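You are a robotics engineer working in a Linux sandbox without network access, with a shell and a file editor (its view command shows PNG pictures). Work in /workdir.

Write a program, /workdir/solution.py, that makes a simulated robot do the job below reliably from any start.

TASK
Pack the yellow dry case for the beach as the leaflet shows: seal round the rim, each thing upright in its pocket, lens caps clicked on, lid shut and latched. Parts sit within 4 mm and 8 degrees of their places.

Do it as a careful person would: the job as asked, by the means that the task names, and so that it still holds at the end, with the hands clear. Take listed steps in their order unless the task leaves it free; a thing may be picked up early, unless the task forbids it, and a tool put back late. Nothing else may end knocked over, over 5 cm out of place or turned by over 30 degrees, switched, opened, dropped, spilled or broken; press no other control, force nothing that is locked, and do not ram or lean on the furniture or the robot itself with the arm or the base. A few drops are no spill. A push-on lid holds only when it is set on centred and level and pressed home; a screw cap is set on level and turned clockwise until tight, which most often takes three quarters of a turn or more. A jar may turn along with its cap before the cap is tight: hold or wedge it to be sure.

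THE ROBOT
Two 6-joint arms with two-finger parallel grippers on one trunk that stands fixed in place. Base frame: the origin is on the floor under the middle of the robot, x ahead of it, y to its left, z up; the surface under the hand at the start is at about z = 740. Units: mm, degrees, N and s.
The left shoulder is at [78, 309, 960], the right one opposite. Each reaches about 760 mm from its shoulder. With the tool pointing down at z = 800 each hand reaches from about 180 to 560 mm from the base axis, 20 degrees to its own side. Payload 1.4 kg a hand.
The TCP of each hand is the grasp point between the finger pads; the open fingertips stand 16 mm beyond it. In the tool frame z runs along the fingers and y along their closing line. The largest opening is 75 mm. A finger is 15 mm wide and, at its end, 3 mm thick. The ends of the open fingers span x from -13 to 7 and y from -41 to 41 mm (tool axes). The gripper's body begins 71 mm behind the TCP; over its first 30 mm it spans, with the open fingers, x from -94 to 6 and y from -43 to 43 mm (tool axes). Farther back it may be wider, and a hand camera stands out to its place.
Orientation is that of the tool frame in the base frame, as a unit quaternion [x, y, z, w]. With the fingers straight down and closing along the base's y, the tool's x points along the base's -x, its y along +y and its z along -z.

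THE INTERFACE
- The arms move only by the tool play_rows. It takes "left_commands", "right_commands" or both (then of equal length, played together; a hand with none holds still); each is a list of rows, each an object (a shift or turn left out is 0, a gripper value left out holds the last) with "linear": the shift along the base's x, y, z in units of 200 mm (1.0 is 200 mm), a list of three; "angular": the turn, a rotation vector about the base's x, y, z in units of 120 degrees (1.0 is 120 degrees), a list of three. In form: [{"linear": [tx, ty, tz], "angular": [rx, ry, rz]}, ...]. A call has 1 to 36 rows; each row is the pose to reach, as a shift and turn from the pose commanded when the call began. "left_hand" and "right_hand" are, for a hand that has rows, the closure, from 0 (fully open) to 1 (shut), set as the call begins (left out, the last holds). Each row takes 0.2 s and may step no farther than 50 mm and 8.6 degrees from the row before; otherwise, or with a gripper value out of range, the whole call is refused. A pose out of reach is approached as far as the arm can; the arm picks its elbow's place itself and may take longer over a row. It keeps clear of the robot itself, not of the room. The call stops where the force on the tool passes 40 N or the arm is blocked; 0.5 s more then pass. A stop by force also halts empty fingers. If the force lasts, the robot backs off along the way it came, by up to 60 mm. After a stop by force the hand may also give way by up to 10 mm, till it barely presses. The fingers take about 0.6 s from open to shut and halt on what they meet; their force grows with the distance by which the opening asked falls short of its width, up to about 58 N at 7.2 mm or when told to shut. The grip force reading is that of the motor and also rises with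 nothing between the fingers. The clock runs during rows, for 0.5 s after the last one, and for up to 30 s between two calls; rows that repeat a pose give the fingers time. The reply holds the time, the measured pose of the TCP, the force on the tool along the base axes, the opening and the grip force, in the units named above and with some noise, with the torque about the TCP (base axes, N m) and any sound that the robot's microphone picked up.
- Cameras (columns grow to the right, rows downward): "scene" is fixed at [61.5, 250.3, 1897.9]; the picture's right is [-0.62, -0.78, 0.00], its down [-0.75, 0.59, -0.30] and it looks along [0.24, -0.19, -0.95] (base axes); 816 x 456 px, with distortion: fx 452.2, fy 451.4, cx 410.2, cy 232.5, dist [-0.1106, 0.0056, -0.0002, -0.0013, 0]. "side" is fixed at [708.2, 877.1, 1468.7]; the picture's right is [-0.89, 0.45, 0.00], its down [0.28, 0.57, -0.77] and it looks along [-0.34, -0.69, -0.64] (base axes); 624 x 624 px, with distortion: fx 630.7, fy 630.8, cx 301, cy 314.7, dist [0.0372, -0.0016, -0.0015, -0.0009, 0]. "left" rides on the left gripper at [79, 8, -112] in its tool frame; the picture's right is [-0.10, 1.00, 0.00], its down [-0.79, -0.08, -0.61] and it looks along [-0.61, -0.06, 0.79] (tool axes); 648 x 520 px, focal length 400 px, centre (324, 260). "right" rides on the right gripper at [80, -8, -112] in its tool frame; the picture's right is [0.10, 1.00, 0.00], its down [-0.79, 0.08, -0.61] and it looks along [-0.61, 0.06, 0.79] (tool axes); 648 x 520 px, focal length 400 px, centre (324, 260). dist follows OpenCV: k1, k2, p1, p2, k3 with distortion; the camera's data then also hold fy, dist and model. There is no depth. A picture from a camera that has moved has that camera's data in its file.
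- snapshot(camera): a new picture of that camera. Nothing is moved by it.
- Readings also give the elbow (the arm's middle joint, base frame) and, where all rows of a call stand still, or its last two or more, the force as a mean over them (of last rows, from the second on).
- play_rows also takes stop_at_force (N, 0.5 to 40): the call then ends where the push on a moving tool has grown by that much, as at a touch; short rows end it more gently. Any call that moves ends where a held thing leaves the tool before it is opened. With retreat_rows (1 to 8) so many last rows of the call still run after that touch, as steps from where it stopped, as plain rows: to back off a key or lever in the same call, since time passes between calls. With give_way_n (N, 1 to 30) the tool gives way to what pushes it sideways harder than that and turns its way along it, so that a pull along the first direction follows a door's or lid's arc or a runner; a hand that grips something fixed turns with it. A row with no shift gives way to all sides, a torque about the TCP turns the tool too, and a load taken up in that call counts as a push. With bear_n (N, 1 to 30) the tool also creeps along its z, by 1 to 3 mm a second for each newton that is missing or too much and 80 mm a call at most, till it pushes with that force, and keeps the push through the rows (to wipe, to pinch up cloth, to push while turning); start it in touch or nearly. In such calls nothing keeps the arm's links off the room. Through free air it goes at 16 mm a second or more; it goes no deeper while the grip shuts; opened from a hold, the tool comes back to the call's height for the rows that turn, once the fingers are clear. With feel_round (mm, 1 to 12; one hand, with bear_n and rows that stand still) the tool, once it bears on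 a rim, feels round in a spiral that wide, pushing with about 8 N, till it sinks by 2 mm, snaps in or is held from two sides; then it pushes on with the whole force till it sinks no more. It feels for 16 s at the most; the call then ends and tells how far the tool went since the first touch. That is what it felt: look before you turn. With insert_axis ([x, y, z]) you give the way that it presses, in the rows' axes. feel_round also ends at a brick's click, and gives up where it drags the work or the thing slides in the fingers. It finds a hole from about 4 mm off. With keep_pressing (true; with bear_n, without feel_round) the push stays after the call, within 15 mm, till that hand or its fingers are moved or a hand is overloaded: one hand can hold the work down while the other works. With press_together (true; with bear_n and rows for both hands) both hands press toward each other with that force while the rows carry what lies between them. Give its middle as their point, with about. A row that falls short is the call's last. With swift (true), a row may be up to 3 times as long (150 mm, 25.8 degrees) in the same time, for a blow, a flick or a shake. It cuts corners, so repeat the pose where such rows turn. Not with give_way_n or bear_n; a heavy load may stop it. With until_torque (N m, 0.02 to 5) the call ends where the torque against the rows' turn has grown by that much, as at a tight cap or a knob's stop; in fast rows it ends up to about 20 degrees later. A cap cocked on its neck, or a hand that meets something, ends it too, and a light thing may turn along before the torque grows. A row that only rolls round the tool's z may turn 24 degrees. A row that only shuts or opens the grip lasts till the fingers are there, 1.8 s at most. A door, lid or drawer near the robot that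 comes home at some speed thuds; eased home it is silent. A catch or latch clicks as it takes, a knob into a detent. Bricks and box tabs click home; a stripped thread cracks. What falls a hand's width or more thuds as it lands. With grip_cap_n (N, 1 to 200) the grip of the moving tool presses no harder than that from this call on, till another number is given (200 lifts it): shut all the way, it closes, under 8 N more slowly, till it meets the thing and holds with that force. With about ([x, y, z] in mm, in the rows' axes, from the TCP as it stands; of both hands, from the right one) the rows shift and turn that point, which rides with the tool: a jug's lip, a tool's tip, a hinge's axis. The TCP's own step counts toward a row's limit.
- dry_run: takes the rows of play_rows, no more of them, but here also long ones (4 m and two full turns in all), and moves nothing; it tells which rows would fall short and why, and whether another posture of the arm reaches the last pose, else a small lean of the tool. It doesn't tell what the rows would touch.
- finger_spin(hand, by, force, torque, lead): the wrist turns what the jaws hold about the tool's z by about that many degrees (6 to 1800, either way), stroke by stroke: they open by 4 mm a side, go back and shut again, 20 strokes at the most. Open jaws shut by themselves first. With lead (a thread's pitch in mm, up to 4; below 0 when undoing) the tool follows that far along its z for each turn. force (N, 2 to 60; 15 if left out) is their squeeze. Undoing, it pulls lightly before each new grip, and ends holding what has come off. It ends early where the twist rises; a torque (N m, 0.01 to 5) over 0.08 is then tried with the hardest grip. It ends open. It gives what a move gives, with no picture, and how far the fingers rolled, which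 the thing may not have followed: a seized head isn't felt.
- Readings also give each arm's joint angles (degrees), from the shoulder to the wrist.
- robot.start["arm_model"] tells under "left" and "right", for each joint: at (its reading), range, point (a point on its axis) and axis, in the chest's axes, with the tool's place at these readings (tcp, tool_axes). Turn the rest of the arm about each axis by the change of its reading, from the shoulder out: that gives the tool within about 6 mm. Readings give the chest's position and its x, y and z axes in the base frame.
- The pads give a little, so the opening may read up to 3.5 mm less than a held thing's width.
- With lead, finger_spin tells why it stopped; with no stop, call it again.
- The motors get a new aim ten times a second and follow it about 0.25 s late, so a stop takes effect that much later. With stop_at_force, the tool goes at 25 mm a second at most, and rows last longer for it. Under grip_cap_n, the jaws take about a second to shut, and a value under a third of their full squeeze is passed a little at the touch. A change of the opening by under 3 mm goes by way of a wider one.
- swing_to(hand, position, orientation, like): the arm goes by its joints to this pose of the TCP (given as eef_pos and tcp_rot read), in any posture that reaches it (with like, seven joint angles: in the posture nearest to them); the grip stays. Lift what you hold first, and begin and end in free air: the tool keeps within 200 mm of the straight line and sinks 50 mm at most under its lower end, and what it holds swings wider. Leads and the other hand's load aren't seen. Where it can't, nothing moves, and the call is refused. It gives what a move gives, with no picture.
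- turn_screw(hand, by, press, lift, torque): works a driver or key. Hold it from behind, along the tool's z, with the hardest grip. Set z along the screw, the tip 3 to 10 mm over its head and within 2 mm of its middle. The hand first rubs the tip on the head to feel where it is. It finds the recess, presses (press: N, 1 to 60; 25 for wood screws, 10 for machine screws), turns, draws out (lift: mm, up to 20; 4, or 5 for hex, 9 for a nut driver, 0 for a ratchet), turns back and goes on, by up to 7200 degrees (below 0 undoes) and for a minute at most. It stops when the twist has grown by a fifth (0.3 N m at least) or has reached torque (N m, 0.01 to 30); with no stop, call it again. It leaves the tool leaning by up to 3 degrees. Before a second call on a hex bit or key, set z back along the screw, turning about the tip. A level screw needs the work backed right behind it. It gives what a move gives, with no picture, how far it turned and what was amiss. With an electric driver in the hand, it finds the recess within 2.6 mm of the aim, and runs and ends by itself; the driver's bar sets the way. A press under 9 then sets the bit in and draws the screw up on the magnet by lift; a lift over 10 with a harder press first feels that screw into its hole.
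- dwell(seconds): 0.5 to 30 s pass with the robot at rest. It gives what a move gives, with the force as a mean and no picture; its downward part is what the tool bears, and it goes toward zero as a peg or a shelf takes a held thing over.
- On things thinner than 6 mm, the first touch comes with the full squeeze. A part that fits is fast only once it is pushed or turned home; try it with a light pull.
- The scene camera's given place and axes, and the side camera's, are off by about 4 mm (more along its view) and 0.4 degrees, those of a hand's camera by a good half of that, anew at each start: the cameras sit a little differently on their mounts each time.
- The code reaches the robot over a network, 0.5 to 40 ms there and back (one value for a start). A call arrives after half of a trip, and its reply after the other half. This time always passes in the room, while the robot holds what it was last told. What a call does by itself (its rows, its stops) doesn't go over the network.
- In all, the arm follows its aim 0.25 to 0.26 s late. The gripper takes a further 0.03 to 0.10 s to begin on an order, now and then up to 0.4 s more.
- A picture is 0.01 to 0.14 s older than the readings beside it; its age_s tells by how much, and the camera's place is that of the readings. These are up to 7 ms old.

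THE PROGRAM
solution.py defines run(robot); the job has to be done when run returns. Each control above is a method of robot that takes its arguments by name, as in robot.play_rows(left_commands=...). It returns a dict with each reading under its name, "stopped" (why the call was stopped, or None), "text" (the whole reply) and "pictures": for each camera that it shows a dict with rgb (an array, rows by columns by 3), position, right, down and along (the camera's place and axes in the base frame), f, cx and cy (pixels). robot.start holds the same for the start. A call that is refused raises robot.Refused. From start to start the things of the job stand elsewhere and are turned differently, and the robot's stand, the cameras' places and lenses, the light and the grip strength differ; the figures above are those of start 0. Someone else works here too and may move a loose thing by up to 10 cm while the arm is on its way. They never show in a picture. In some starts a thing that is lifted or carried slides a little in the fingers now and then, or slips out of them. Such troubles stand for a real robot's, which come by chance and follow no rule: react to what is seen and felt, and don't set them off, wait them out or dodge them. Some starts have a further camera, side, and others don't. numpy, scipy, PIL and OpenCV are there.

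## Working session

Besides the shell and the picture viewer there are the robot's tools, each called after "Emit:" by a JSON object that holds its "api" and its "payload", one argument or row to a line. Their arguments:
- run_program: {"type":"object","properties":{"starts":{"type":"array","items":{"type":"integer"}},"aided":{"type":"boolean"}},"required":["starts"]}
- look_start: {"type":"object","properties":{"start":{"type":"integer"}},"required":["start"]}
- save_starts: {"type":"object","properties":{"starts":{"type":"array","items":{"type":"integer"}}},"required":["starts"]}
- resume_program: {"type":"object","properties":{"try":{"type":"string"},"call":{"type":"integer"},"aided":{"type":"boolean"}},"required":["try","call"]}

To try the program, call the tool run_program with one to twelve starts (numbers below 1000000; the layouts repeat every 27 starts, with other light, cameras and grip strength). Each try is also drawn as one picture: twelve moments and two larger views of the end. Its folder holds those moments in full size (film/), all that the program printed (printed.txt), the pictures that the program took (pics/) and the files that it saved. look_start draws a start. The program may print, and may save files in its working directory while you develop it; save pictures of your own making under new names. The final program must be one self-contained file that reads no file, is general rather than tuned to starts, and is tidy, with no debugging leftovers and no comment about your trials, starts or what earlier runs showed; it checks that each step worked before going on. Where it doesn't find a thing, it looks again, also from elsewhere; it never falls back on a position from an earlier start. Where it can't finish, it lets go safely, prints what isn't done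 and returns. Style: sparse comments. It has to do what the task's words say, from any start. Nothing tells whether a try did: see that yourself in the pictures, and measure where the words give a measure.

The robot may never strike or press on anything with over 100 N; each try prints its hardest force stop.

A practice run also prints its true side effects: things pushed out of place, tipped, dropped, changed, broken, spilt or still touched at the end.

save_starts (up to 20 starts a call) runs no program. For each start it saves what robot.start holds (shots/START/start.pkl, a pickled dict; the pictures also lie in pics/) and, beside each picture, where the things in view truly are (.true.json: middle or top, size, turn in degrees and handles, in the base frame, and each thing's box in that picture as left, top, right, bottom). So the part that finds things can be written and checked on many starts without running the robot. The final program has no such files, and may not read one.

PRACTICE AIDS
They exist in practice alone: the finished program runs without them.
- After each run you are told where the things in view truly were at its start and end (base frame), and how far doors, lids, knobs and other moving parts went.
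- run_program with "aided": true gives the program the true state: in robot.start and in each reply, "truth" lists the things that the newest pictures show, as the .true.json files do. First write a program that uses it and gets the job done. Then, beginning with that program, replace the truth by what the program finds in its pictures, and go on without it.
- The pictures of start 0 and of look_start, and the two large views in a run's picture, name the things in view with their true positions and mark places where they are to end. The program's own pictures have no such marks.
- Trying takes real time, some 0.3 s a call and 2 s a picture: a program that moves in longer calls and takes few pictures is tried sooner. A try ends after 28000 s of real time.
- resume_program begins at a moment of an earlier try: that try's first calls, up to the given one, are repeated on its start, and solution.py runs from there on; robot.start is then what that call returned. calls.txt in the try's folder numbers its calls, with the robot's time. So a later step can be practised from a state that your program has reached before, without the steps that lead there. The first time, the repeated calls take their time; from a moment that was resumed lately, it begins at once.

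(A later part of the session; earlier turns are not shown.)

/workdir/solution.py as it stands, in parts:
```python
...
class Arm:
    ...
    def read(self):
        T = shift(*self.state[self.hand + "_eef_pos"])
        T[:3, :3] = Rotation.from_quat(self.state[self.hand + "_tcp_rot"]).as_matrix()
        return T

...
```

View /workdir/runs/043_start2001/film.png

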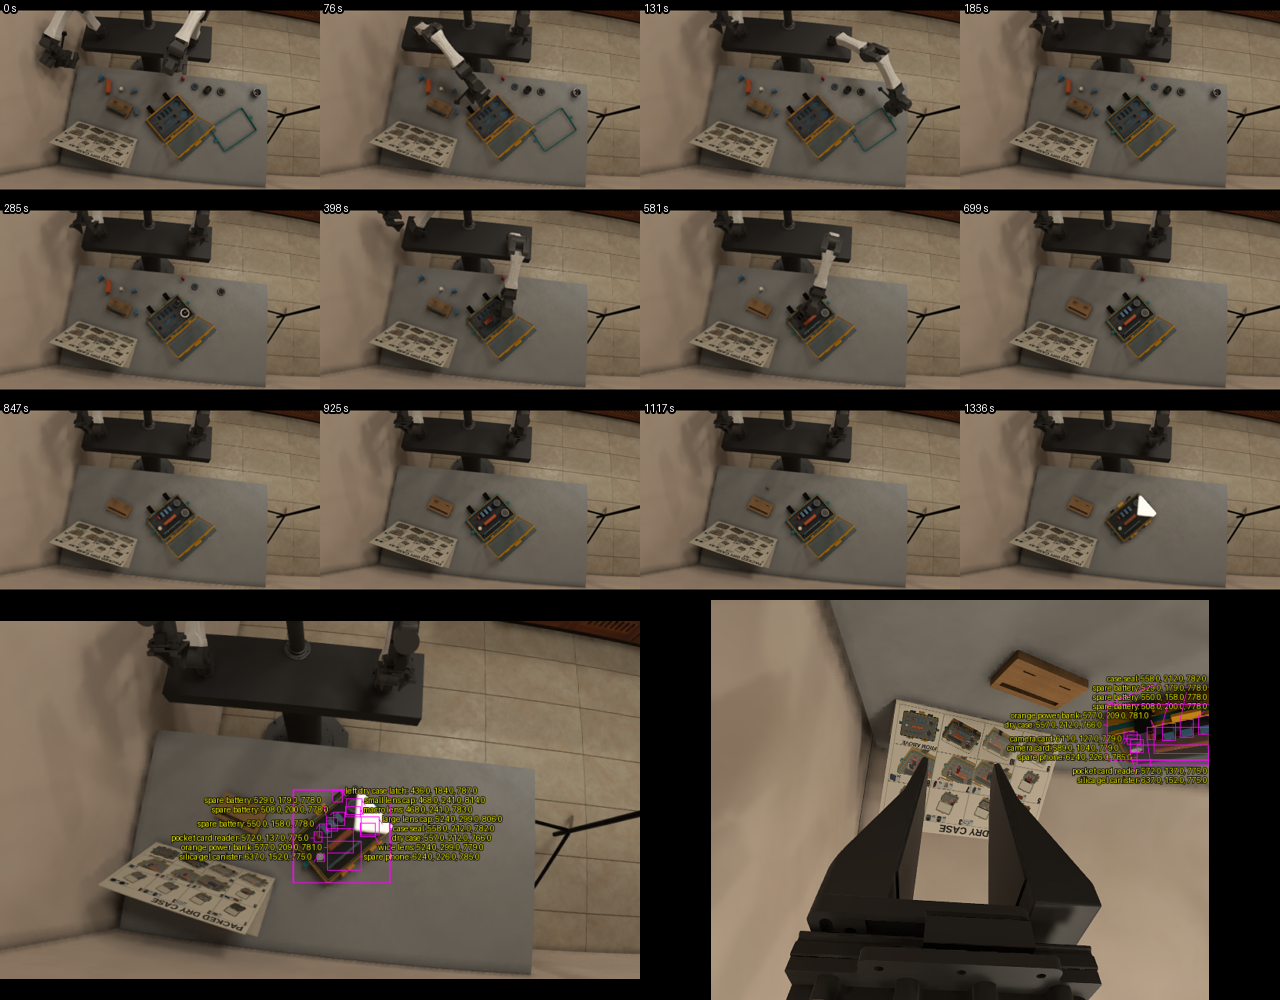

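Emit:
{"api": "run_program", "payload": {
  "starts": [2012,2013,2014,2015,2016,2017,2018,2019,2020,2021,2022,2023]
}}

```text
start 2012: the program ran to its end; ended at 1105 s after 513 calls; force stops 0; side effects: none; picture: runs/044_start2012/film.png
truly, at the start (base frame, mm): dry case middle [390.0, 49.0, 766.0], turned -91.0 degrees; wide lens middle [363.0, 601.0, 767.0], turned 63.0 degrees; macro lens middle [197.0, 82.0, 771.0], turned 81.0 degrees; spare phone middle [434.0, -258.0, 779.0], turned -85.0 degrees; camera card middle [381.0, -223.0, 762.0], turned -85.0 degrees; camera card middle [388.0, -303.0, 762.0], turned -85.0 degrees; orange power bank middle [278.0, -167.0, 769.0], turned -11.0 degrees; spare battery middle [273.0, -358.0, 766.0], turned 20.0 degrees; spare battery middle [214.0, -94.0, 766.0], turned 39.0 degrees; spare battery middle [389.0, -410.0, 766.0], turned -138.0 degrees; pocket card reader middle [209.0, -429.0, 763.0], turned 12.0 degrees; silica gel canister middle [507.0, -307.0, 763.0], turned -92.0 degrees; case seal middle [543.0, 430.0, 746.0], turned 174.0 degrees; large lens cap middle [385.0, 267.0, 746.0], turned 119.0 degrees; small lens cap middle [242.0, 352.0, 746.0], turned -35.0 degrees; left dry case latch middle [265.0, 118.0, 769.0], turned to 65.0 degrees (shut 0.0, open 65.0)
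truly, at the end (base frame, mm): dry case middle [397.0, 49.0, 766.0], turned -92.0 degrees; wide lens middle [439.0, 133.0, 779.0], turned 16.0 degrees; macro lens middle [358.0, 135.0, 783.0], turned -11.0 degrees; spare phone middle [450.0, 10.0, 785.0], turned -92.0 degrees; camera card middle [339.0, -48.0, 779.0], turned -92.0 degrees; camera card middle [371.0, -48.0, 779.0], turned -92.0 degrees; orange power bank middle [407.0, 33.0, 781.0], turned 88.0 degrees; spare battery middle [353.0, 48.0, 778.0], turned 88.0 degrees; spare battery middle [354.0, 77.0, 778.0], turned 88.0 degrees; spare battery middle [353.0, 20.0, 778.0], turned -92.0 degrees; pocket card reader middle [350.0, -11.0, 775.0], turned 88.0 degrees; silica gel canister middle [406.0, -49.0, 775.0], turned -63.0 degrees; case seal middle [396.0, 50.0, 782.0], turned 88.0 degrees; large lens cap middle [439.0, 133.0, 806.0], turned 27.0 degrees; small lens cap middle [358.0, 135.0, 814.0], turned -111.0 degrees; left dry case latch middle [294.0, 120.0, 787.0], turned to 0.0 degrees (shut 0.0, open 65.0)
truly, parts that move: left dry case latch turns from 0 (shut) to 65 (open) degrees: 65 at the start, 0 to 65 on the way, 0 at the end; right dry case latch turns from 0 (shut) to 65 (open) degrees: 65 at the start, 0 to 65 on the way, 0 at the end; dry case lid turns from 0 (shut) to 122 (open) degrees: 122 at the start, -0 to 122 on the way, -0 at the end
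The case is packed, shut and latched.

start 2013: the program ran to its end; ended at 976 s after 482 calls; force stops 0; side effects: none; picture: runs/044_start2013/film.png
truly, at the start (base frame, mm): dry case middle [386.0, -11.0, 766.0], turned -92.0 degrees; wide lens middle [315.0, 393.0, 767.0], turned -90.0 degrees; macro lens middle [475.0, 190.0, 771.0], turned -28.0 degrees; spare phone middle [555.0, -267.0, 779.0], turned -101.0 degrees; camera card middle [514.0, -218.0, 762.0], turned -101.0 degrees; camera card middle [499.0, -297.0, 762.0], turned -101.0 degrees; orange power bank middle [551.0, -451.0, 769.0], turned -161.0 degrees; spare battery middle [280.0, -401.0, 766.0], turned -90.0 degrees; spare battery middle [357.0, -344.0, 766.0], turned 93.0 degrees; spare battery middle [320.0, -205.0, 766.0], turned -69.0 degrees; pocket card reader middle [252.0, -215.0, 763.0], turned 51.0 degrees; silica gel canister middle [415.0, -204.0, 763.0], turned -41.0 degrees; case seal middle [590.0, 368.0, 746.0], turned -8.0 degrees; large lens cap middle [296.0, 296.0, 746.0], turned -98.0 degrees; small lens cap middle [285.0, 191.0, 746.0], turned 73.0 degrees; right dry case latch middle [258.0, -74.0, 769.0], turned to 65.0 degrees (shut 0.0, open 65.0)
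truly, at the end (base frame, mm): dry case middle [390.0, -11.0, 766.0], turned -93.0 degrees; wide lens middle [435.0, 71.0, 779.0], turned -138.0 degrees; macro lens middle [355.0, 76.0, 783.0], turned -121.0 degrees; spare phone middle [444.0, -53.0, 785.0], turned -93.0 degrees; camera card middle [330.0, -105.0, 779.0], turned -93.0 degrees; camera card middle [362.0, -107.0, 779.0], turned -93.0 degrees; orange power bank middle [402.0, -28.0, 781.0], turned -93.0 degrees; spare battery middle [348.0, -11.0, 778.0], turned -93.0 degrees; spare battery middle [349.0, 18.0, 778.0], turned 86.0 degrees; spare battery middle [346.0, -38.0, 778.0], turned -93.0 degrees; pocket card reader middle [343.0, -69.0, 775.0], turned 87.0 degrees; silica gel canister middle [396.0, -108.0, 775.0], turned -120.0 degrees; case seal middle [391.0, -10.0, 782.0], turned -94.0 degrees; large lens cap middle [435.0, 71.0, 806.0], turned 93.0 degrees; small lens cap middle [355.0, 76.0, 814.0], turned 85.0 degrees; right dry case latch middle [282.0, -73.0, 787.0], turned to 0.0 degrees (shut 0.0, open 65.0)
truly, parts that move: right dry case latch turns from 0 (shut) to 65 (open) degrees: 65 at the start, 0 to 65 on the way, 0 at the end; dry case lid turns from 0 (shut) to 122 (open) degrees: 122 at the start, -0 to 122 on the way, -0 at the end; left dry case latch turns from 0 (shut) to 65 (open) degrees: 65 at the start, 0.1 to 65 on the way, 0.1 at the end
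The case is packed, shut and latched.

start 2014: the program ran to its end; ended at 1212 s after 568 calls; force stops 0; side effects: none; picture: runs/044_start2014/film.png
truly, at the start (base frame, mm): dry case middle [522.0, 114.0, 766.0], turned -88.0 degrees; wide lens middle [336.0, 538.0, 767.0], turned -62.0 degrees; macro lens middle [414.0, 421.0, 771.0], turned 69.0 degrees; spare phone middle [664.0, -213.0, 779.0], turned -99.0 degrees; camera card middle [620.0, -166.0, 762.0], turned -99.0 degrees; camera card middle [608.0, -245.0, 762.0], turned -99.0 degrees; orange power bank middle [445.0, -260.0, 769.0], turned 168.0 degrees; spare battery middle [366.0, -332.0, 766.0], turned -33.0 degrees; spare battery middle [367.0, -168.0, 766.0], turned 123.0 degrees; spare battery middle [543.0, -124.0, 766.0], turned 161.0 degrees; pocket card reader middle [636.0, -362.0, 763.0], turned -125.0 degrees; silica gel canister middle [350.0, -6.0, 763.0], turned 115.0 degrees; case seal middle [602.0, 436.0, 746.0], turned -91.0 degrees; large lens cap middle [427.0, 638.0, 746.0], turned 9.0 degrees; small lens cap middle [357.0, 293.0, 746.0], turned 23.0 degrees; left dry case latch middle [395.0, 178.0, 769.0], turned to 65.0 degrees (shut 0.0, open 65.0)
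truly, at the end (base frame, mm): dry case middle [523.0, 113.0, 766.0], turned -87.0 degrees; wide lens middle [559.0, 200.0, 779.0], turned -180.0 degrees; macro lens middle [479.0, 195.0, 783.0], turned -19.0 degrees; spare phone middle [581.0, 78.0, 785.0], turned -88.0 degrees; camera card middle [503.0, 15.0, 779.0], turned -87.0 degrees; camera card middle [471.0, 13.0, 779.0], turned -87.0 degrees; orange power bank middle [536.0, 98.0, 781.0], turned -87.0 degrees; spare battery middle [480.0, 110.0, 778.0], turned 93.0 degrees; spare battery middle [479.0, 138.0, 778.0], turned 93.0 degrees; spare battery middle [481.0, 81.0, 778.0], turned -87.0 degrees; pocket card reader middle [484.0, 50.0, 775.0], turned -87.0 degrees; silica gel canister middle [540.0, 17.0, 775.0], turned 44.0 degrees; case seal middle [525.0, 114.0, 782.0], turned -87.0 degrees; large lens cap middle [559.0, 200.0, 806.0], turned -79.0 degrees; small lens cap middle [479.0, 195.0, 814.0], turned 115.0 degrees; left dry case latch middle [416.0, 177.0, 787.0], turned to 0.0 degrees (shut 0.0, open 65.0)
truly, parts that move: left dry case latch turns from 0 (shut) to 65 (open) degrees: 65 at the start, 0 to 65 on the way, 0 at the end; right dry case latch turns from 0 (shut) to 65 (open) degrees: 65 at the start, 0 to 65 on the way, 0 at the end; dry case lid turns from 0 (shut) to 122 (open) degrees: 122 at the start, -0 to 122 on the way, -0 at the end
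The case is packed, shut and latched.

start 2015: the program ran to its end; ended at 1079 s after 510 calls; force stops 0; side effects: none; picture: runs/044_start2015/film.png
truly, at the start (base frame, mm): dry case middle [418.0, 200.0, 766.0], turned -90.0 degrees; wide lens middle [276.0, 629.0, 767.0], turned 102.0 degrees; macro lens middle [339.0, 386.0, 771.0], turned 136.0 degrees; spare phone middle [568.0, -126.0, 779.0], turned -87.0 degrees; camera card middle [516.0, -89.0, 762.0], turned -87.0 degrees; camera card middle [520.0, -169.0, 762.0], turned -87.0 degrees; orange power bank middle [403.0, -19.0, 769.0], turned 106.0 degrees; spare battery middle [501.0, 22.0, 766.0], turned 72.0 degrees; spare battery middle [267.0, -205.0, 766.0], turned 44.0 degrees; spare battery middle [375.0, -170.0, 766.0], turned -82.0 degrees; pocket card reader middle [444.0, -198.0, 763.0], turned -86.0 degrees; silica gel canister middle [332.0, -22.0, 763.0], turned 141.0 degrees; case seal middle [597.0, 590.0, 746.0], turned 81.0 degrees; large lens cap middle [409.0, 652.0, 746.0], turned 113.0 degrees; small lens cap middle [225.0, 248.0, 746.0], turned -145.0 degrees; left dry case latch middle [292.0, 268.0, 769.0], turned to 65.0 degrees (shut 0.0, open 65.0)
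truly, at the end (base frame, mm): dry case middle [421.0, 200.0, 766.0], turned -90.0 degrees; wide lens middle [462.0, 284.0, 779.0], turned 41.0 degrees; macro lens middle [381.0, 284.0, 783.0], turned 46.0 degrees; spare phone middle [476.0, 161.0, 785.0], turned -90.0 degrees; camera card middle [364.0, 103.0, 779.0], turned -90.0 degrees; camera card middle [397.0, 103.0, 779.0], turned -91.0 degrees; orange power bank middle [433.0, 185.0, 781.0], turned 90.0 degrees; spare battery middle [378.0, 227.0, 778.0], turned 90.0 degrees; spare battery middle [377.0, 170.0, 778.0], turned -90.0 degrees; spare battery middle [378.0, 199.0, 778.0], turned -90.0 degrees; pocket card reader middle [376.0, 138.0, 775.0], turned -90.0 degrees; silica gel canister middle [432.0, 103.0, 775.0], turned 52.0 degrees; case seal middle [422.0, 201.0, 782.0], turned 90.0 degrees; large lens cap middle [462.0, 284.0, 806.0], turned 143.0 degrees; small lens cap middle [381.0, 284.0, 814.0], turned -145.0 degrees; left dry case latch middle [317.0, 269.0, 787.0], turned to 0.0 degrees (shut 0.0, open 65.0)
truly, parts that move: left dry case latch turns from 0 (shut) to 65 (open) degrees: 65 at the start, 0 to 65 on the way, 0 at the end; dry case lid turns from 0 (shut) to 122 (open) degrees: 122 at the start, -0 to 122 on the way, -0 at the end; right dry case latch turns from 0 (shut) to 65 (open) degrees: 65 at the start, 0.1 to 65 on the way, 0.1 at the end
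The case is packed, shut and latched.

start 2016: the program ran to its end; ended at 1155 s after 531 calls; force stops 0; side effects: none; picture: runs/044_start2016/film.png
truly, at the start (base frame, mm): dry case middle [466.0, 29.0, 766.0], turned -2.0 degrees; wide lens middle [283.0, 358.0, 767.0], turned -41.0 degrees; macro lens middle [289.0, 199.0, 771.0], turned -40.0 degrees; spare phone middle [548.0, -245.0, 779.0], turned -71.0 degrees; camera card middle [487.0, -224.0, 762.0], turned -71.0 degrees; camera card middle [513.0, -299.0, 762.0], turned -71.0 degrees; orange power bank middle [408.0, -271.0, 769.0], turned -67.0 degrees; spare battery middle [309.0, -405.0, 766.0], turned -88.0 degrees; spare battery middle [244.0, -258.0, 766.0], turned -111.0 degrees; spare battery middle [276.0, -75.0, 766.0], turned -148.0 degrees; pocket card reader middle [256.0, -482.0, 763.0], turned -4.0 degrees; silica gel canister middle [383.0, -426.0, 763.0], turned 125.0 degrees; case seal middle [512.0, 324.0, 746.0], turned 92.0 degrees; large lens cap middle [289.0, 560.0, 746.0], turned -110.0 degrees; small lens cap middle [225.0, 115.0, 746.0], turned -80.0 degrees; dry case lid middle [473.0, 208.0, 859.0], turned to 122.0 degrees (shut 0.0, open 122.0)
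truly, at the end (base frame, mm): dry case middle [465.0, 31.0, 766.0], turned -3.0 degrees; wide lens middle [383.0, 75.0, 779.0], turned -29.0 degrees; macro lens middle [380.0, -5.0, 783.0], turned -73.0 degrees; spare phone middle [507.0, 85.0, 785.0], turned -3.0 degrees; camera card middle [559.0, -30.0, 779.0], turned -3.0 degrees; camera card middle [562.0, 1.0, 779.0], turned -3.0 degrees; orange power bank middle [482.0, 42.0, 781.0], turned -3.0 degrees; spare battery middle [437.0, -11.0, 778.0], turned -3.0 degrees; spare battery middle [466.0, -13.0, 778.0], turned 177.0 degrees; spare battery middle [494.0, -13.0, 778.0], turned -3.0 degrees; pocket card reader middle [524.0, -16.0, 775.0], turned -2.0 degrees; silica gel canister middle [563.0, 38.0, 775.0], turned 152.0 degrees; case seal middle [465.0, 32.0, 782.0], turned 177.0 degrees; large lens cap middle [383.0, 75.0, 806.0], turned 112.0 degrees; small lens cap middle [380.0, -5.0, 814.0], turned -22.0 degrees; left dry case latch middle [392.0, -70.0, 787.0], turned to 0.0 degrees (shut 0.0, open 65.0)
truly, parts that move: dry case lid turns from 0 (shut) to 122 (open) degrees: 122 at the start, -0 to 122 on the way, -0 at the end; left dry case latch turns from 0 (shut) to 65 (open) degrees: 65 at the start, 0 to 65 on the way, 0 at the end; right dry case latch turns from 0 (shut) to 65 (open) degrees: 65 at the start, -0 to 65 on the way, 0 at the end
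The case is packed, shut and latched.

start 2017: the program ran to its end; ended at 1149 s after 554 calls; force stops 0; side effects: none; picture: runs/044_start2017/film.png
truly, at the start (base frame, mm): dry case middle [454.0, 207.0, 766.0], turned -59.0 degrees; wide lens middle [163.0, 731.0, 767.0], turned 173.0 degrees; macro lens middle [243.0, 618.0, 771.0], turned -176.0 degrees; spare phone middle [522.0, -105.0, 779.0], turned -93.0 degrees; camera card middle [474.0, -62.0, 762.0], turned -93.0 degrees; camera card middle [470.0, -142.0, 762.0], turned -93.0 degrees; orange power bank middle [358.0, -143.0, 769.0], turned -136.0 degrees; spare battery middle [312.0, -67.0, 766.0], turned -179.0 degrees; spare battery middle [191.0, 2.0, 766.0], turned -148.0 degrees; spare battery middle [249.0, 108.0, 766.0], turned -79.0 degrees; pocket card reader middle [262.0, 42.0, 763.0], turned -26.0 degrees; silica gel canister middle [184.0, 71.0, 763.0], turned -7.0 degrees; case seal middle [542.0, 554.0, 746.0], turned 16.0 degrees; large lens cap middle [232.0, 433.0, 746.0], turned -88.0 degrees; small lens cap middle [248.0, 237.0, 746.0], turned 166.0 degrees; left dry case latch middle [311.0, 202.0, 769.0], turned to 65.0 degrees (shut 0.0, open 65.0)
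truly, at the end (base frame, mm): dry case middle [454.0, 209.0, 766.0], turned -60.0 degrees; wide lens middle [446.0, 302.0, 779.0], turned 128.0 degrees; macro lens middle [376.0, 261.0, 783.0], turned 124.0 degrees; spare phone middle [521.0, 203.0, 785.0], turned -60.0 degrees; camera card middle [482.0, 111.0, 779.0], turned -60.0 degrees; camera card middle [456.0, 96.0, 779.0], turned -60.0 degrees; orange power bank middle [471.0, 201.0, 781.0], turned 120.0 degrees; spare battery middle [417.0, 186.0, 778.0], turned 120.0 degrees; spare battery middle [432.0, 161.0, 778.0], turned 120.0 degrees; spare battery middle [403.0, 211.0, 778.0], turned -60.0 degrees; pocket card reader middle [447.0, 132.0, 775.0], turned 120.0 degrees; silica gel canister middle [513.0, 130.0, 775.0], turned -142.0 degrees; case seal middle [455.0, 209.0, 782.0], turned -60.0 degrees; large lens cap middle [446.0, 302.0, 806.0], turned -178.0 degrees; small lens cap middle [376.0, 261.0, 814.0], turned 166.0 degrees; left dry case latch middle [330.0, 216.0, 787.0], turned to 0.0 degrees (shut 0.0, open 65.0)
truly, parts that move: left dry case latch turns from 0 (shut) to 65 (open) degrees: 65 at the start, 0 to 65 on the way, 0 at the end; dry case lid turns from 0 (shut) to 122 (open) degrees: 122 at the start, -0 to 122 on the way, -0 at the end; right dry case latch turns from 0 (shut) to 65 (open) degrees: 65 at the start, -0 to 65 on the way, 0 at the end
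The case is packed, shut and latched.

start 2018: the program ran to its end; ended at 1405 s after 631 calls; force stops 0; side effects: none; picture: runs/044_start2018/film.png
truly, at the start (base frame, mm): dry case middle [359.0, 47.0, 766.0], turned -86.0 degrees; wide lens middle [234.0, 509.0, 767.0], turned -60.0 degrees; macro lens middle [243.0, 311.0, 771.0], turned -80.0 degrees; spare phone middle [436.0, -248.0, 779.0], turned -81.0 degrees; camera card middle [381.0, -216.0, 762.0], turned -81.0 degrees; camera card middle [393.0, -295.0, 762.0], turned -81.0 degrees; orange power bank middle [279.0, -246.0, 769.0], turned 8.0 degrees; spare battery middle [323.0, -481.0, 766.0], turned -21.0 degrees; spare battery middle [558.0, -64.0, 766.0], turned 63.0 degrees; spare battery middle [198.0, 40.0, 766.0], turned 64.0 degrees; pocket card reader middle [204.0, -92.0, 763.0], turned -139.0 degrees; silica gel canister middle [256.0, -340.0, 763.0], turned 13.0 degrees; case seal middle [552.0, 433.0, 746.0], turned 75.0 degrees; large lens cap middle [198.0, 384.0, 746.0], turned -89.0 degrees; small lens cap middle [325.0, 284.0, 746.0], turned 91.0 degrees; right dry case latch middle [238.0, -29.0, 769.0], turned to 65.0 degrees (shut 0.0, open 65.0)
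truly, at the end (base frame, mm): dry case middle [372.0, 50.0, 766.0], turned -88.0 degrees; wide lens middle [407.0, 136.0, 779.0], turned -100.0 degrees; macro lens middle [329.0, 131.0, 783.0], turned -169.0 degrees; spare phone middle [428.0, 14.0, 785.0], turned -88.0 degrees; camera card middle [353.0, -50.0, 779.0], turned -88.0 degrees; camera card middle [321.0, -51.0, 779.0], turned -88.0 degrees; orange power bank middle [385.0, 34.0, 781.0], turned 92.0 degrees; spare battery middle [329.0, 47.0, 778.0], turned 92.0 degrees; spare battery middle [329.0, 18.0, 778.0], turned 92.0 degrees; spare battery middle [328.0, 74.0, 778.0], turned 92.0 degrees; pocket card reader middle [330.0, -13.0, 775.0], turned -88.0 degrees; silica gel canister middle [387.0, -48.0, 775.0], turned 105.0 degrees; case seal middle [372.0, 50.0, 782.0], turned 92.0 degrees; large lens cap middle [407.0, 136.0, 806.0], turned -118.0 degrees; small lens cap middle [329.0, 131.0, 814.0], turned -147.0 degrees; left dry case latch middle [265.0, 114.0, 787.0], turned to 0.0 degrees (shut 0.0, open 65.0)
truly, parts that move: right dry case latch turns from 0 (shut) to 65 (open) degrees: 65 at the start, 0 to 65 on the way, 0 at the end; left dry case latch turns from 0 (shut) to 65 (open) degrees: 65 at the start, 0 to 65 on the way, 0 at the end; dry case lid turns from 0 (shut) to 122 (open) degrees: 122 at the start, -0 to 122 on the way, -0 at the end
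The case is packed, shut and latched.

start 2019: the program ran to its end; ended at 1384 s after 630 calls; force stops 0; side effects: none; picture: runs/044_start2019/film.png
truly, at the start (base frame, mm): dry case middle [493.0, 3.0, 766.0], turned -94.0 degrees; wide lens middle [411.0, 486.0, 767.0], turned 101.0 degrees; macro lens middle [329.0, 122.0, 771.0], turned -63.0 degrees; spare phone middle [604.0, -322.0, 779.0], turned -71.0 degrees; camera card middle [544.0, -300.0, 762.0], turned -71.0 degrees; camera card middle [569.0, -376.0, 762.0], turned -71.0 degrees; orange power bank middle [411.0, -282.0, 769.0], turned -12.0 degrees; spare battery middle [442.0, -490.0, 766.0], turned -86.0 degrees; spare battery middle [546.0, -181.0, 766.0], turned -25.0 degrees; spare battery middle [394.0, -377.0, 766.0], turned 55.0 degrees; pocket card reader middle [399.0, -193.0, 763.0], turned 65.0 degrees; silica gel canister middle [327.0, -158.0, 763.0], turned -130.0 degrees; case seal middle [708.0, 346.0, 746.0], turned -105.0 degrees; large lens cap middle [334.0, 227.0, 746.0], turned -53.0 degrees; small lens cap middle [486.0, 244.0, 746.0], turned 116.0 degrees; right dry case latch middle [364.0, -56.0, 769.0], turned to 65.0 degrees (shut 0.0, open 65.0)
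truly, at the end (base frame, mm): dry case middle [495.0, 2.0, 766.0], turned -93.0 degrees; wide lens middle [539.0, 84.0, 779.0], turned -143.0 degrees; macro lens middle [459.0, 88.0, 783.0], turned -81.0 degrees; spare phone middle [548.0, -39.0, 785.0], turned -93.0 degrees; camera card middle [466.0, -95.0, 779.0], turned -93.0 degrees; camera card middle [434.0, -92.0, 779.0], turned -93.0 degrees; orange power bank middle [505.0, -14.0, 781.0], turned 87.0 degrees; spare battery middle [453.0, 32.0, 778.0], turned -91.0 degrees; spare battery middle [452.0, 2.0, 778.0], turned 87.0 degrees; spare battery middle [450.0, -25.0, 778.0], turned 87.0 degrees; pocket card reader middle [449.0, -57.0, 775.0], turned 87.0 degrees; silica gel canister middle [501.0, -95.0, 775.0], turned 152.0 degrees; case seal middle [496.0, 3.0, 782.0], turned -93.0 degrees; large lens cap middle [539.0, 84.0, 806.0], turned -71.0 degrees; small lens cap middle [459.0, 88.0, 814.0], turned -83.0 degrees; right dry case latch middle [387.0, -60.0, 787.0], turned to 0.0 degrees (shut 0.0, open 65.0)
truly, parts that move: right dry case latch turns from 0 (shut) to 65 (open) degrees: 65 at the start, 0 to 65 on the way, 0 at the end; left dry case latch turns from 0 (shut) to 65 (open) degrees: 65 at the start, -0 to 65 on the way, 0 at the end; dry case lid turns from 0 (shut) to 122 (open) degrees: 122 at the start, -0 to 122 on the way, -0 at the end
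The case is packed, shut and latched.

start 2020: the program ran to its end; ended at 1227 s after 578 calls; force stops 0; side effects: none; picture: runs/044_start2020/film.png
truly, at the start (base frame, mm): dry case middle [433.0, 168.0, 766.0], turned -96.0 degrees; wide lens middle [339.0, 443.0, 767.0], turned 91.0 degrees; macro lens middle [236.0, 440.0, 771.0], turned -153.0 degrees; spare phone middle [498.0, -173.0, 779.0], turned -120.0 degrees; camera card middle [475.0, -113.0, 762.0], turned -120.0 degrees; camera card middle [435.0, -182.0, 762.0], turned -120.0 degrees; orange power bank middle [281.0, -240.0, 769.0], turned 154.0 degrees; spare battery middle [283.0, -83.0, 766.0], turned -167.0 degrees; spare battery middle [259.0, -152.0, 766.0], turned -81.0 degrees; spare battery middle [599.0, -191.0, 766.0], turned -11.0 degrees; pocket card reader middle [264.0, -26.0, 763.0], turned -160.0 degrees; silica gel canister middle [367.0, -18.0, 763.0], turned -79.0 degrees; case seal middle [536.0, 557.0, 746.0], turned 91.0 degrees; large lens cap middle [313.0, 577.0, 746.0], turned -112.0 degrees; small lens cap middle [246.0, 96.0, 746.0], turned 55.0 degrees; right dry case latch middle [301.0, 113.0, 769.0], turned to 65.0 degrees (shut 0.0, open 65.0)
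truly, at the end (base frame, mm): dry case middle [433.0, 168.0, 766.0], turned -96.0 degrees; wide lens middle [480.0, 247.0, 779.0], turned -28.0 degrees; macro lens middle [401.0, 256.0, 783.0], turned 112.0 degrees; spare phone middle [485.0, 125.0, 785.0], turned -96.0 degrees; camera card middle [367.0, 76.0, 779.0], turned -96.0 degrees; camera card middle [399.0, 72.0, 779.0], turned -96.0 degrees; orange power bank middle [442.0, 150.0, 781.0], turned -96.0 degrees; spare battery middle [393.0, 198.0, 778.0], turned -96.0 degrees; spare battery middle [389.0, 170.0, 778.0], turned -95.0 degrees; spare battery middle [387.0, 141.0, 778.0], turned 84.0 degrees; pocket card reader middle [383.0, 110.0, 775.0], turned -96.0 degrees; silica gel canister middle [434.0, 69.0, 775.0], turned 171.0 degrees; case seal middle [433.0, 167.0, 782.0], turned 84.0 degrees; large lens cap middle [480.0, 247.0, 806.0], turned -13.0 degrees; small lens cap middle [401.0, 256.0, 814.0], turned 93.0 degrees; left dry case latch middle [336.0, 246.0, 787.0], turned to 0.0 degrees (shut 0.0, open 65.0)
truly, parts that move: right dry case latch turns from 0 (shut) to 65 (open) degrees: 65 at the start, -0 to 65 on the way, 0.1 at the end; left dry case latch turns from 0 (shut) to 65 (open) degrees: 65 at the start, 0 to 65 on the way, 0 at the end; dry case lid turns from 0 (shut) to 122 (open) degrees: 122 at the start, -0 to 122 on the way, -0 at the end
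The case is packed, shut and latched.

start 2021: the program ran to its end; ended at 1130 s after 548 calls; force stops 0; side effects: none; picture: runs/044_start2021/film.png
truly, at the start (base frame, mm): dry case middle [523.0, 171.0, 766.0], turned -88.0 degrees; wide lens middle [376.0, 642.0, 767.0], turned -85.0 degrees; macro lens middle [342.0, 245.0, 771.0], turned -167.0 degrees; spare phone middle [603.0, -184.0, 779.0], turned -88.0 degrees; camera card middle [551.0, -146.0, 762.0], turned -88.0 degrees; camera card middle [555.0, -226.0, 762.0], turned -88.0 degrees; orange power bank middle [367.0, 14.0, 769.0], turned 71.0 degrees; spare battery middle [406.0, -159.0, 766.0], turned 165.0 degrees; spare battery middle [348.0, -175.0, 766.0], turned -23.0 degrees; spare battery middle [559.0, -57.0, 766.0], turned -96.0 degrees; pocket card reader middle [479.0, -247.0, 763.0], turned 37.0 degrees; silica gel canister middle [435.0, -111.0, 763.0], turned 90.0 degrees; case seal middle [607.0, 541.0, 746.0], turned 37.0 degrees; large lens cap middle [358.0, 436.0, 746.0], turned 16.0 degrees; small lens cap middle [354.0, 340.0, 746.0], turned -125.0 degrees; left dry case latch middle [395.0, 235.0, 769.0], turned to 65.0 degrees (shut 0.0, open 65.0)
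truly, at the end (base frame, mm): dry case middle [523.0, 171.0, 766.0], turned -88.0 degrees; wide lens middle [560.0, 256.0, 779.0], turned -123.0 degrees; macro lens middle [480.0, 254.0, 783.0], turned 105.0 degrees; spare phone middle [579.0, 136.0, 785.0], turned -88.0 degrees; camera card middle [501.0, 73.0, 779.0], turned -88.0 degrees; camera card middle [469.0, 71.0, 779.0], turned -88.0 degrees; orange power bank middle [535.0, 156.0, 781.0], turned -88.0 degrees; spare battery middle [479.0, 168.0, 778.0], turned 92.0 degrees; spare battery middle [478.0, 197.0, 778.0], turned -87.0 degrees; spare battery middle [481.0, 139.0, 778.0], turned -89.0 degrees; pocket card reader middle [481.0, 108.0, 775.0], turned 92.0 degrees; silica gel canister middle [538.0, 73.0, 775.0], turned 75.0 degrees; case seal middle [524.0, 172.0, 782.0], turned -88.0 degrees; large lens cap middle [560.0, 256.0, 806.0], turned 122.0 degrees; small lens cap middle [480.0, 254.0, 814.0], turned -108.0 degrees; left dry case latch middle [416.0, 236.0, 787.0], turned to 0.0 degrees (shut 0.0, open 65.0)
truly, parts that move: left dry case latch turns from 0 (shut) to 65 (open) degrees: 65 at the start, 0 to 65 on the way, 0 at the end; right dry case latch turns from 0 (shut) to 65 (open) degrees: 65 at the start, 0 to 65 on the way, 0 at the end; dry case lid turns from 0 (shut) to 122 (open) degrees: 122 at the start, -0 to 122 on the way, -0 at the end
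The case is packed, shut and latched.

start 2022: the program ran to its end; ended at 1358 s after 608 calls; force stops 0; side effects: none; picture: runs/044_start2022/film.png
truly, at the start (base frame, mm): dry case middle [506.0, 125.0, 766.0], turned -85.0 degrees; wide lens middle [420.0, 453.0, 767.0], turned 116.0 degrees; macro lens middle [444.0, 550.0, 771.0], turned 115.0 degrees; spare phone middle [564.0, -220.0, 779.0], turned -90.0 degrees; camera card middle [514.0, -180.0, 762.0], turned -90.0 degrees; camera card middle [514.0, -260.0, 762.0], turned -90.0 degrees; orange power bank middle [342.0, -204.0, 769.0], turned -139.0 degrees; spare battery middle [294.0, -367.0, 766.0], turned 4.0 degrees; spare battery middle [453.0, -66.0, 766.0], turned 119.0 degrees; spare battery middle [457.0, -263.0, 766.0], turned 4.0 degrees; pocket card reader middle [359.0, -294.0, 763.0], turned 179.0 degrees; silica gel canister middle [550.0, -88.0, 763.0], turned 112.0 degrees; case seal middle [619.0, 469.0, 746.0], turned -102.0 degrees; large lens cap middle [398.0, 355.0, 746.0], turned -179.0 degrees; small lens cap middle [327.0, 223.0, 746.0], turned -108.0 degrees; left dry case latch middle [376.0, 182.0, 769.0], turned to 65.0 degrees (shut 0.0, open 65.0)
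truly, at the end (base frame, mm): dry case middle [506.0, 126.0, 766.0], turned -86.0 degrees; wide lens middle [538.0, 213.0, 779.0], turned -147.0 degrees; macro lens middle [459.0, 208.0, 783.0], turned -74.0 degrees; spare phone middle [563.0, 93.0, 785.0], turned -86.0 degrees; camera card middle [488.0, 28.0, 779.0], turned -86.0 degrees; camera card middle [458.0, 24.0, 779.0], turned -86.0 degrees; orange power bank middle [519.0, 112.0, 781.0], turned -86.0 degrees; spare battery middle [466.0, 93.0, 778.0], turned 95.0 degrees; spare battery middle [460.0, 151.0, 778.0], turned 94.0 degrees; spare battery middle [463.0, 120.0, 778.0], turned 94.0 degrees; pocket card reader middle [468.0, 62.0, 775.0], turned 95.0 degrees; silica gel canister middle [525.0, 30.0, 775.0], turned 146.0 degrees; case seal middle [507.0, 126.0, 782.0], turned -86.0 degrees; large lens cap middle [538.0, 213.0, 806.0], turned -156.0 degrees; small lens cap middle [459.0, 208.0, 814.0], turned 69.0 degrees; left dry case latch middle [397.0, 186.0, 787.0], turned to 0.0 degrees (shut 0.0, open 65.0)
truly, parts that move: left dry case latch turns from 0 (shut) to 65 (open) degrees: 65 at the start, 0 to 65 on the way, 0 at the end; dry case lid turns from 0 (shut) to 122 (open) degrees: 122 at the start, -0 to 122 on the way, -0 at the end; right dry case latch turns from 0 (shut) to 65 (open) degrees: 65 at the start, -0 to 65 on the way, 0 at the end
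The case is packed, shut and latched.

start 2023: the program ran to its end; ended at 1079 s after 527 calls; force stops 0; side effects: none; picture: runs/044_start2023/film.png
truly, at the start (base frame, mm): dry case middle [511.0, 111.0, 766.0], turned -86.0 degrees; wide lens middle [318.0, 604.0, 767.0], turned -165.0 degrees; macro lens middle [368.0, 407.0, 771.0], turned 40.0 degrees; spare phone middle [532.0, -184.0, 779.0], turned -89.0 degrees; camera card middle [482.0, -145.0, 762.0], turned -89.0 degrees; camera card middle [483.0, -225.0, 762.0], turned -89.0 degrees; orange power bank middle [381.0, -265.0, 769.0], turned -6.0 degrees; spare battery middle [374.0, -109.0, 766.0], turned 22.0 degrees; spare battery middle [274.0, -34.0, 766.0], turned 90.0 degrees; spare battery middle [618.0, -70.0, 766.0], turned 175.0 degrees; pocket card reader middle [617.0, -385.0, 763.0], turned 17.0 degrees; silica gel canister middle [333.0, 70.0, 763.0], turned 16.0 degrees; case seal middle [564.0, 504.0, 746.0], turned -78.0 degrees; large lens cap middle [382.0, 502.0, 746.0], turned 135.0 degrees; small lens cap middle [322.0, 304.0, 746.0], turned -33.0 degrees; left dry case latch middle [381.0, 169.0, 769.0], turned to 65.0 degrees (shut 0.0, open 65.0)
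truly, at the end (base frame, mm): dry case middle [510.0, 112.0, 766.0], turned -87.0 degrees; wide lens middle [545.0, 197.0, 779.0], turned -72.0 degrees; macro lens middle [465.0, 194.0, 783.0], turned -47.0 degrees; spare phone middle [568.0, 76.0, 785.0], turned -87.0 degrees; camera card middle [492.0, 12.0, 779.0], turned -87.0 degrees; camera card middle [461.0, 10.0, 779.0], turned -87.0 degrees; orange power bank middle [524.0, 97.0, 781.0], turned 93.0 degrees; spare battery middle [467.0, 108.0, 778.0], turned 94.0 degrees; spare battery middle [466.0, 135.0, 778.0], turned 93.0 degrees; spare battery middle [470.0, 79.0, 778.0], turned -87.0 degrees; pocket card reader middle [471.0, 46.0, 775.0], turned 93.0 degrees; silica gel canister middle [528.0, 15.0, 775.0], turned -11.0 degrees; case seal middle [511.0, 112.0, 782.0], turned -87.0 degrees; large lens cap middle [545.0, 197.0, 806.0], turned -101.0 degrees; small lens cap middle [465.0, 194.0, 814.0], turned -8.0 degrees; left dry case latch middle [402.0, 173.0, 787.0], turned to 0.0 degrees (shut 0.0, open 65.0)
truly, parts that move: left dry case latch turns from 0 (shut) to 65 (open) degrees: 65 at the start, 0 to 65 on the way, 0 at the end; right dry case latch turns from 0 (shut) to 65 (open) degrees: 65 at the start, -0 to 65 on the way, 0 at the end; dry case lid turns from 0 (shut) to 122 (open) degrees: 122 at the start, -0 to 122 on the way, -0 at the end
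The case is packed, shut and latched.
```

```bash
cd /workdir && wc -l solution.py && python3 -c "import ast;ast.parse(open('solution.py').read());print('ok')" && grep -nE "open\(|truth|imwrite|pickle|NOTE|np\.load|np\.save" solution.py | head; md5sum solution.py; ls runs | tail -30
```

```text
2893 solution.py
ok
47a2b1fa591659302ce70f61060be9fa  solution.py
042_start1042
042_start1043
042_start1044
042_start1045
042_start1051
042_start1054
043_start2000
043_start2001
043_start2002
043_start2003
043_start2004
043_start2005
043_start2006
043_start2007
043_start2008
043_start2009
043_start2010
043_start2011
044_start2012
044_start2013
044_start2014
044_start2015
044_start2016
044_start2017
044_start2018
044_start2019
044_start2020
044_start2021
044_start2022
044_start2023
```

Emit:
{"api": "run_program", "payload": {
  "starts": [2024,2025,2026]
}}

```text
start 2024: the program ran to its end; ended at 1159 s after 548 calls; force stops 0; side effects: none; picture: runs/045_start2024/film.png
truly, at the start (base frame, mm): dry case middle [488.0, 43.0, 766.0], turned -89.0 degrees; wide lens middle [392.0, 480.0, 767.0], turned -178.0 degrees; macro lens middle [678.0, 194.0, 771.0], turned -24.0 degrees; spare phone middle [657.0, -236.0, 779.0], turned -93.0 degrees; camera card middle [609.0, -193.0, 762.0], turned -93.0 degrees; camera card middle [605.0, -273.0, 762.0], turned -93.0 degrees; orange power bank middle [529.0, -241.0, 769.0], turned -100.0 degrees; spare battery middle [471.0, -366.0, 766.0], turned 108.0 degrees; spare battery middle [453.0, -293.0, 766.0], turned -171.0 degrees; spare battery middle [343.0, 146.0, 766.0], turned -26.0 degrees; pocket card reader middle [321.0, -244.0, 763.0], turned -16.0 degrees; silica gel canister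 middle [352.0, -402.0, 763.0], turned -56.0 degrees; case seal middle [678.0, 404.0, 746.0], turned 153.0 degrees; large lens cap middle [438.0, 384.0, 746.0], turned 88.0 degrees; small lens cap middle [428.0, 256.0, 746.0], turned 59.0 degrees; left dry case latch middle [362.0, 108.0, 769.0], turned to 65.0 degrees (shut 0.0, open 65.0)
truly, at the end (base frame, mm): dry case middle [489.0, 43.0, 766.0], turned -89.0 degrees; wide lens middle [528.0, 128.0, 779.0], turned 48.0 degrees; macro lens middle [448.0, 125.0, 783.0], turned -66.0 degrees; spare phone middle [547.0, 7.0, 785.0], turned -89.0 degrees; camera card middle [469.0, -56.0, 779.0], turned -89.0 degrees; camera card middle [437.0, -56.0, 779.0], turned -89.0 degrees; orange power bank middle [502.0, 27.0, 781.0], turned -89.0 degrees; spare battery middle [446.0, 40.0, 778.0], turned -89.0 degrees; spare battery middle [446.0, 11.0, 778.0], turned -89.0 degrees; spare battery middle [445.0, 69.0, 778.0], turned -87.0 degrees; pocket card reader middle [448.0, -21.0, 775.0], turned -88.0 degrees; silica gel canister middle [504.0, -55.0, 775.0], turned -24.0 degrees; case seal middle [491.0, 43.0, 782.0], turned 91.0 degrees; large lens cap middle [528.0, 128.0, 806.0], turned -150.0 degrees; small lens cap middle [448.0, 125.0, 814.0], turned -59.0 degrees; left dry case latch middle [383.0, 108.0, 787.0], turned to 0.0 degrees (shut 0.0, open 65.0)
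truly, parts that move: left dry case latch turns from 0 (shut) to 65 (open) degrees: 65 at the start, 0 to 65 on the way, 0 at the end; right dry case latch turns from 0 (shut) to 65 (open) degrees: 65 at the start, 0 to 65 on the way, 0 at the end; dry case lid turns from 0 (shut) to 122 (open) degrees: 122 at the start, -0 to 122 on the way, -0 at the end
The case is packed, shut and latched.

start 2025: the program ran to its end; ended at 1250 s after 592 calls; force stops 0; side effects: none; picture: runs/045_start2025/film.png
truly, at the start (base frame, mm): dry case middle [398.0, 46.0, 766.0], turned -91.0 degrees; wide lens middle [245.0, 548.0, 767.0], turned 92.0 degrees; macro lens middle [226.0, 334.0, 771.0], turned 72.0 degrees; spare phone middle [454.0, -234.0, 779.0], turned -86.0 degrees; camera card middle [402.0, -197.0, 762.0], turned -86.0 degrees; camera card middle [408.0, -277.0, 762.0], turned -86.0 degrees; orange power bank middle [305.0, -352.0, 769.0], turned -176.0 degrees; spare battery middle [236.0, -144.0, 766.0], turned -131.0 degrees; spare battery middle [314.0, -295.0, 766.0], turned -33.0 degrees; spare battery middle [235.0, -210.0, 766.0], turned -91.0 degrees; pocket card reader middle [337.0, -180.0, 763.0], turned -18.0 degrees; silica gel canister middle [253.0, -292.0, 763.0], turned 80.0 degrees; case seal middle [451.0, 449.0, 746.0], turned -96.0 degrees; large lens cap middle [207.0, 452.0, 746.0], turned -17.0 degrees; small lens cap middle [212.0, 246.0, 746.0], turned 169.0 degrees; right dry case latch middle [271.0, -19.0, 769.0], turned to 65.0 degrees (shut 0.0, open 65.0)
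truly, at the end (base frame, mm): dry case middle [398.0, 46.0, 766.0], turned -92.0 degrees; wide lens middle [440.0, 129.0, 779.0], turned 1.0 degrees; macro lens middle [359.0, 130.0, 783.0], turned -64.0 degrees; spare phone middle [452.0, 6.0, 785.0], turned -92.0 degrees; camera card middle [372.0, -52.0, 779.0], turned -91.0 degrees; camera card middle [340.0, -51.0, 779.0], turned -92.0 degrees; orange power bank middle [409.0, 29.0, 781.0], turned -91.0 degrees; spare battery middle [355.0, 73.0, 778.0], turned -92.0 degrees; spare battery middle [355.0, 16.0, 778.0], turned -92.0 degrees; spare battery middle [355.0, 45.0, 778.0], turned -91.0 degrees; pocket card reader middle [352.0, -14.0, 775.0], turned -91.0 degrees; silica gel canister middle [407.0, -52.0, 775.0], turned -42.0 degrees; case seal middle [398.0, 47.0, 782.0], turned -92.0 degrees; large lens cap middle [440.0, 129.0, 806.0], turned 57.0 degrees; small lens cap middle [359.0, 130.0, 814.0], turned -162.0 degrees; left dry case latch middle [296.0, 117.0, 787.0], turned to 0.0 degrees (shut 0.0, open 65.0)
truly, parts that move: right dry case latch turns from 0 (shut) to 65 (open) degrees: 65 at the start, 0 to 65 on the way, 0 at the end; left dry case latch turns from 0 (shut) to 65 (open) degrees: 65 at the start, 0 to 65 on the way, 0 at the end; dry case lid turns from 0 (shut) to 122 (open) degrees: 122 at the start, -0 to 122 on the way, -0 at the end
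The case is packed, shut and latched.

start 2026: the program ran to its end; ended at 834 s after 358 calls; force stops 0; side effects: none; picture: runs/045_start2026/film.png
truly, at the start (base frame, mm): dry case middle [518.0, 50.0, 766.0], turned -90.0 degrees; wide lens middle [369.0, 388.0, 767.0], turned -86.0 degrees; macro lens middle [386.0, 308.0, 771.0], turned -125.0 degrees; spare phone middle [604.0, -253.0, 779.0], turned -87.0 degrees; camera card middle [552.0, -216.0, 762.0], turned -87.0 degrees; camera card middle [556.0, -295.0, 762.0], turned -87.0 degrees; orange power bank middle [533.0, -126.0, 769.0], turned -180.0 degrees; spare battery middle [395.0, -397.0, 766.0], turned 116.0 degrees; spare battery middle [340.0, -106.0, 766.0], turned 61.0 degrees; spare battery middle [736.0, -115.0, 766.0], turned -14.0 degrees; pocket card reader middle [342.0, -255.0, 763.0], turned -151.0 degrees; silica gel canister middle [479.0, -222.0, 763.0], turned 0.0 degrees; case seal middle [657.0, 388.0, 746.0], turned -159.0 degrees; large lens cap middle [422.0, 619.0, 746.0], turned -66.0 degrees; small lens cap middle [369.0, 222.0, 746.0], turned 103.0 degrees; left dry case latch middle [392.0, 118.0, 769.0], turned to 65.0 degrees (shut 0.0, open 65.0)
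truly, at the end (base frame, mm): dry case middle [518.0, 50.0, 766.0], turned -90.0 degrees; wide lens middle [556.0, 134.0, 779.0], turned 147.0 degrees; macro lens middle [478.0, 135.0, 783.0], turned 145.0 degrees; spare phone middle [574.0, 12.0, 785.0], turned -90.0 degrees; camera card middle [553.0, -216.0, 762.0], turned -87.0 degrees; camera card middle [557.0, -296.0, 762.0], turned -87.0 degrees; orange power bank middle [528.0, 35.0, 781.0], turned -90.0 degrees; spare battery middle [475.0, 48.0, 778.0], turned 90.0 degrees; spare battery middle [474.0, 77.0, 778.0], turned 90.0 degrees; spare battery middle [716.0, -82.0, 749.0], turned -67.0 degrees; pocket card reader middle [342.0, -255.0, 763.0], turned -151.0 degrees; silica gel canister middle [479.0, -222.0, 763.0], turned 0.0 degrees; case seal middle [519.0, 51.0, 782.0], turned 90.0 degrees; large lens cap middle [556.0, 134.0, 806.0], turned -82.0 degrees; small lens cap middle [478.0, 135.0, 814.0], turned -17.0 degrees; left dry case latch middle [392.0, 118.0, 769.0], turned to 65.0 degrees (shut 0.0, open 65.0)
truly, parts that move: left dry case latch turns from 0 (shut) to 65 (open) degrees: 65 at the start, 65 to 65 on the way, 65 at the end; right dry case latch turns from 0 (shut) to 65 (open) degrees: 65 at the start, 65 to 65 on the way, 65 at the end; dry case lid turns from 0 (shut) to 122 (open) degrees: 122 at the start, 122 to 122 on the way, 122 at the end
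Stopped: no hand can bring the battery to its place. Not done: battery, canister, card reader, card, card, lid, latch, latch.
```

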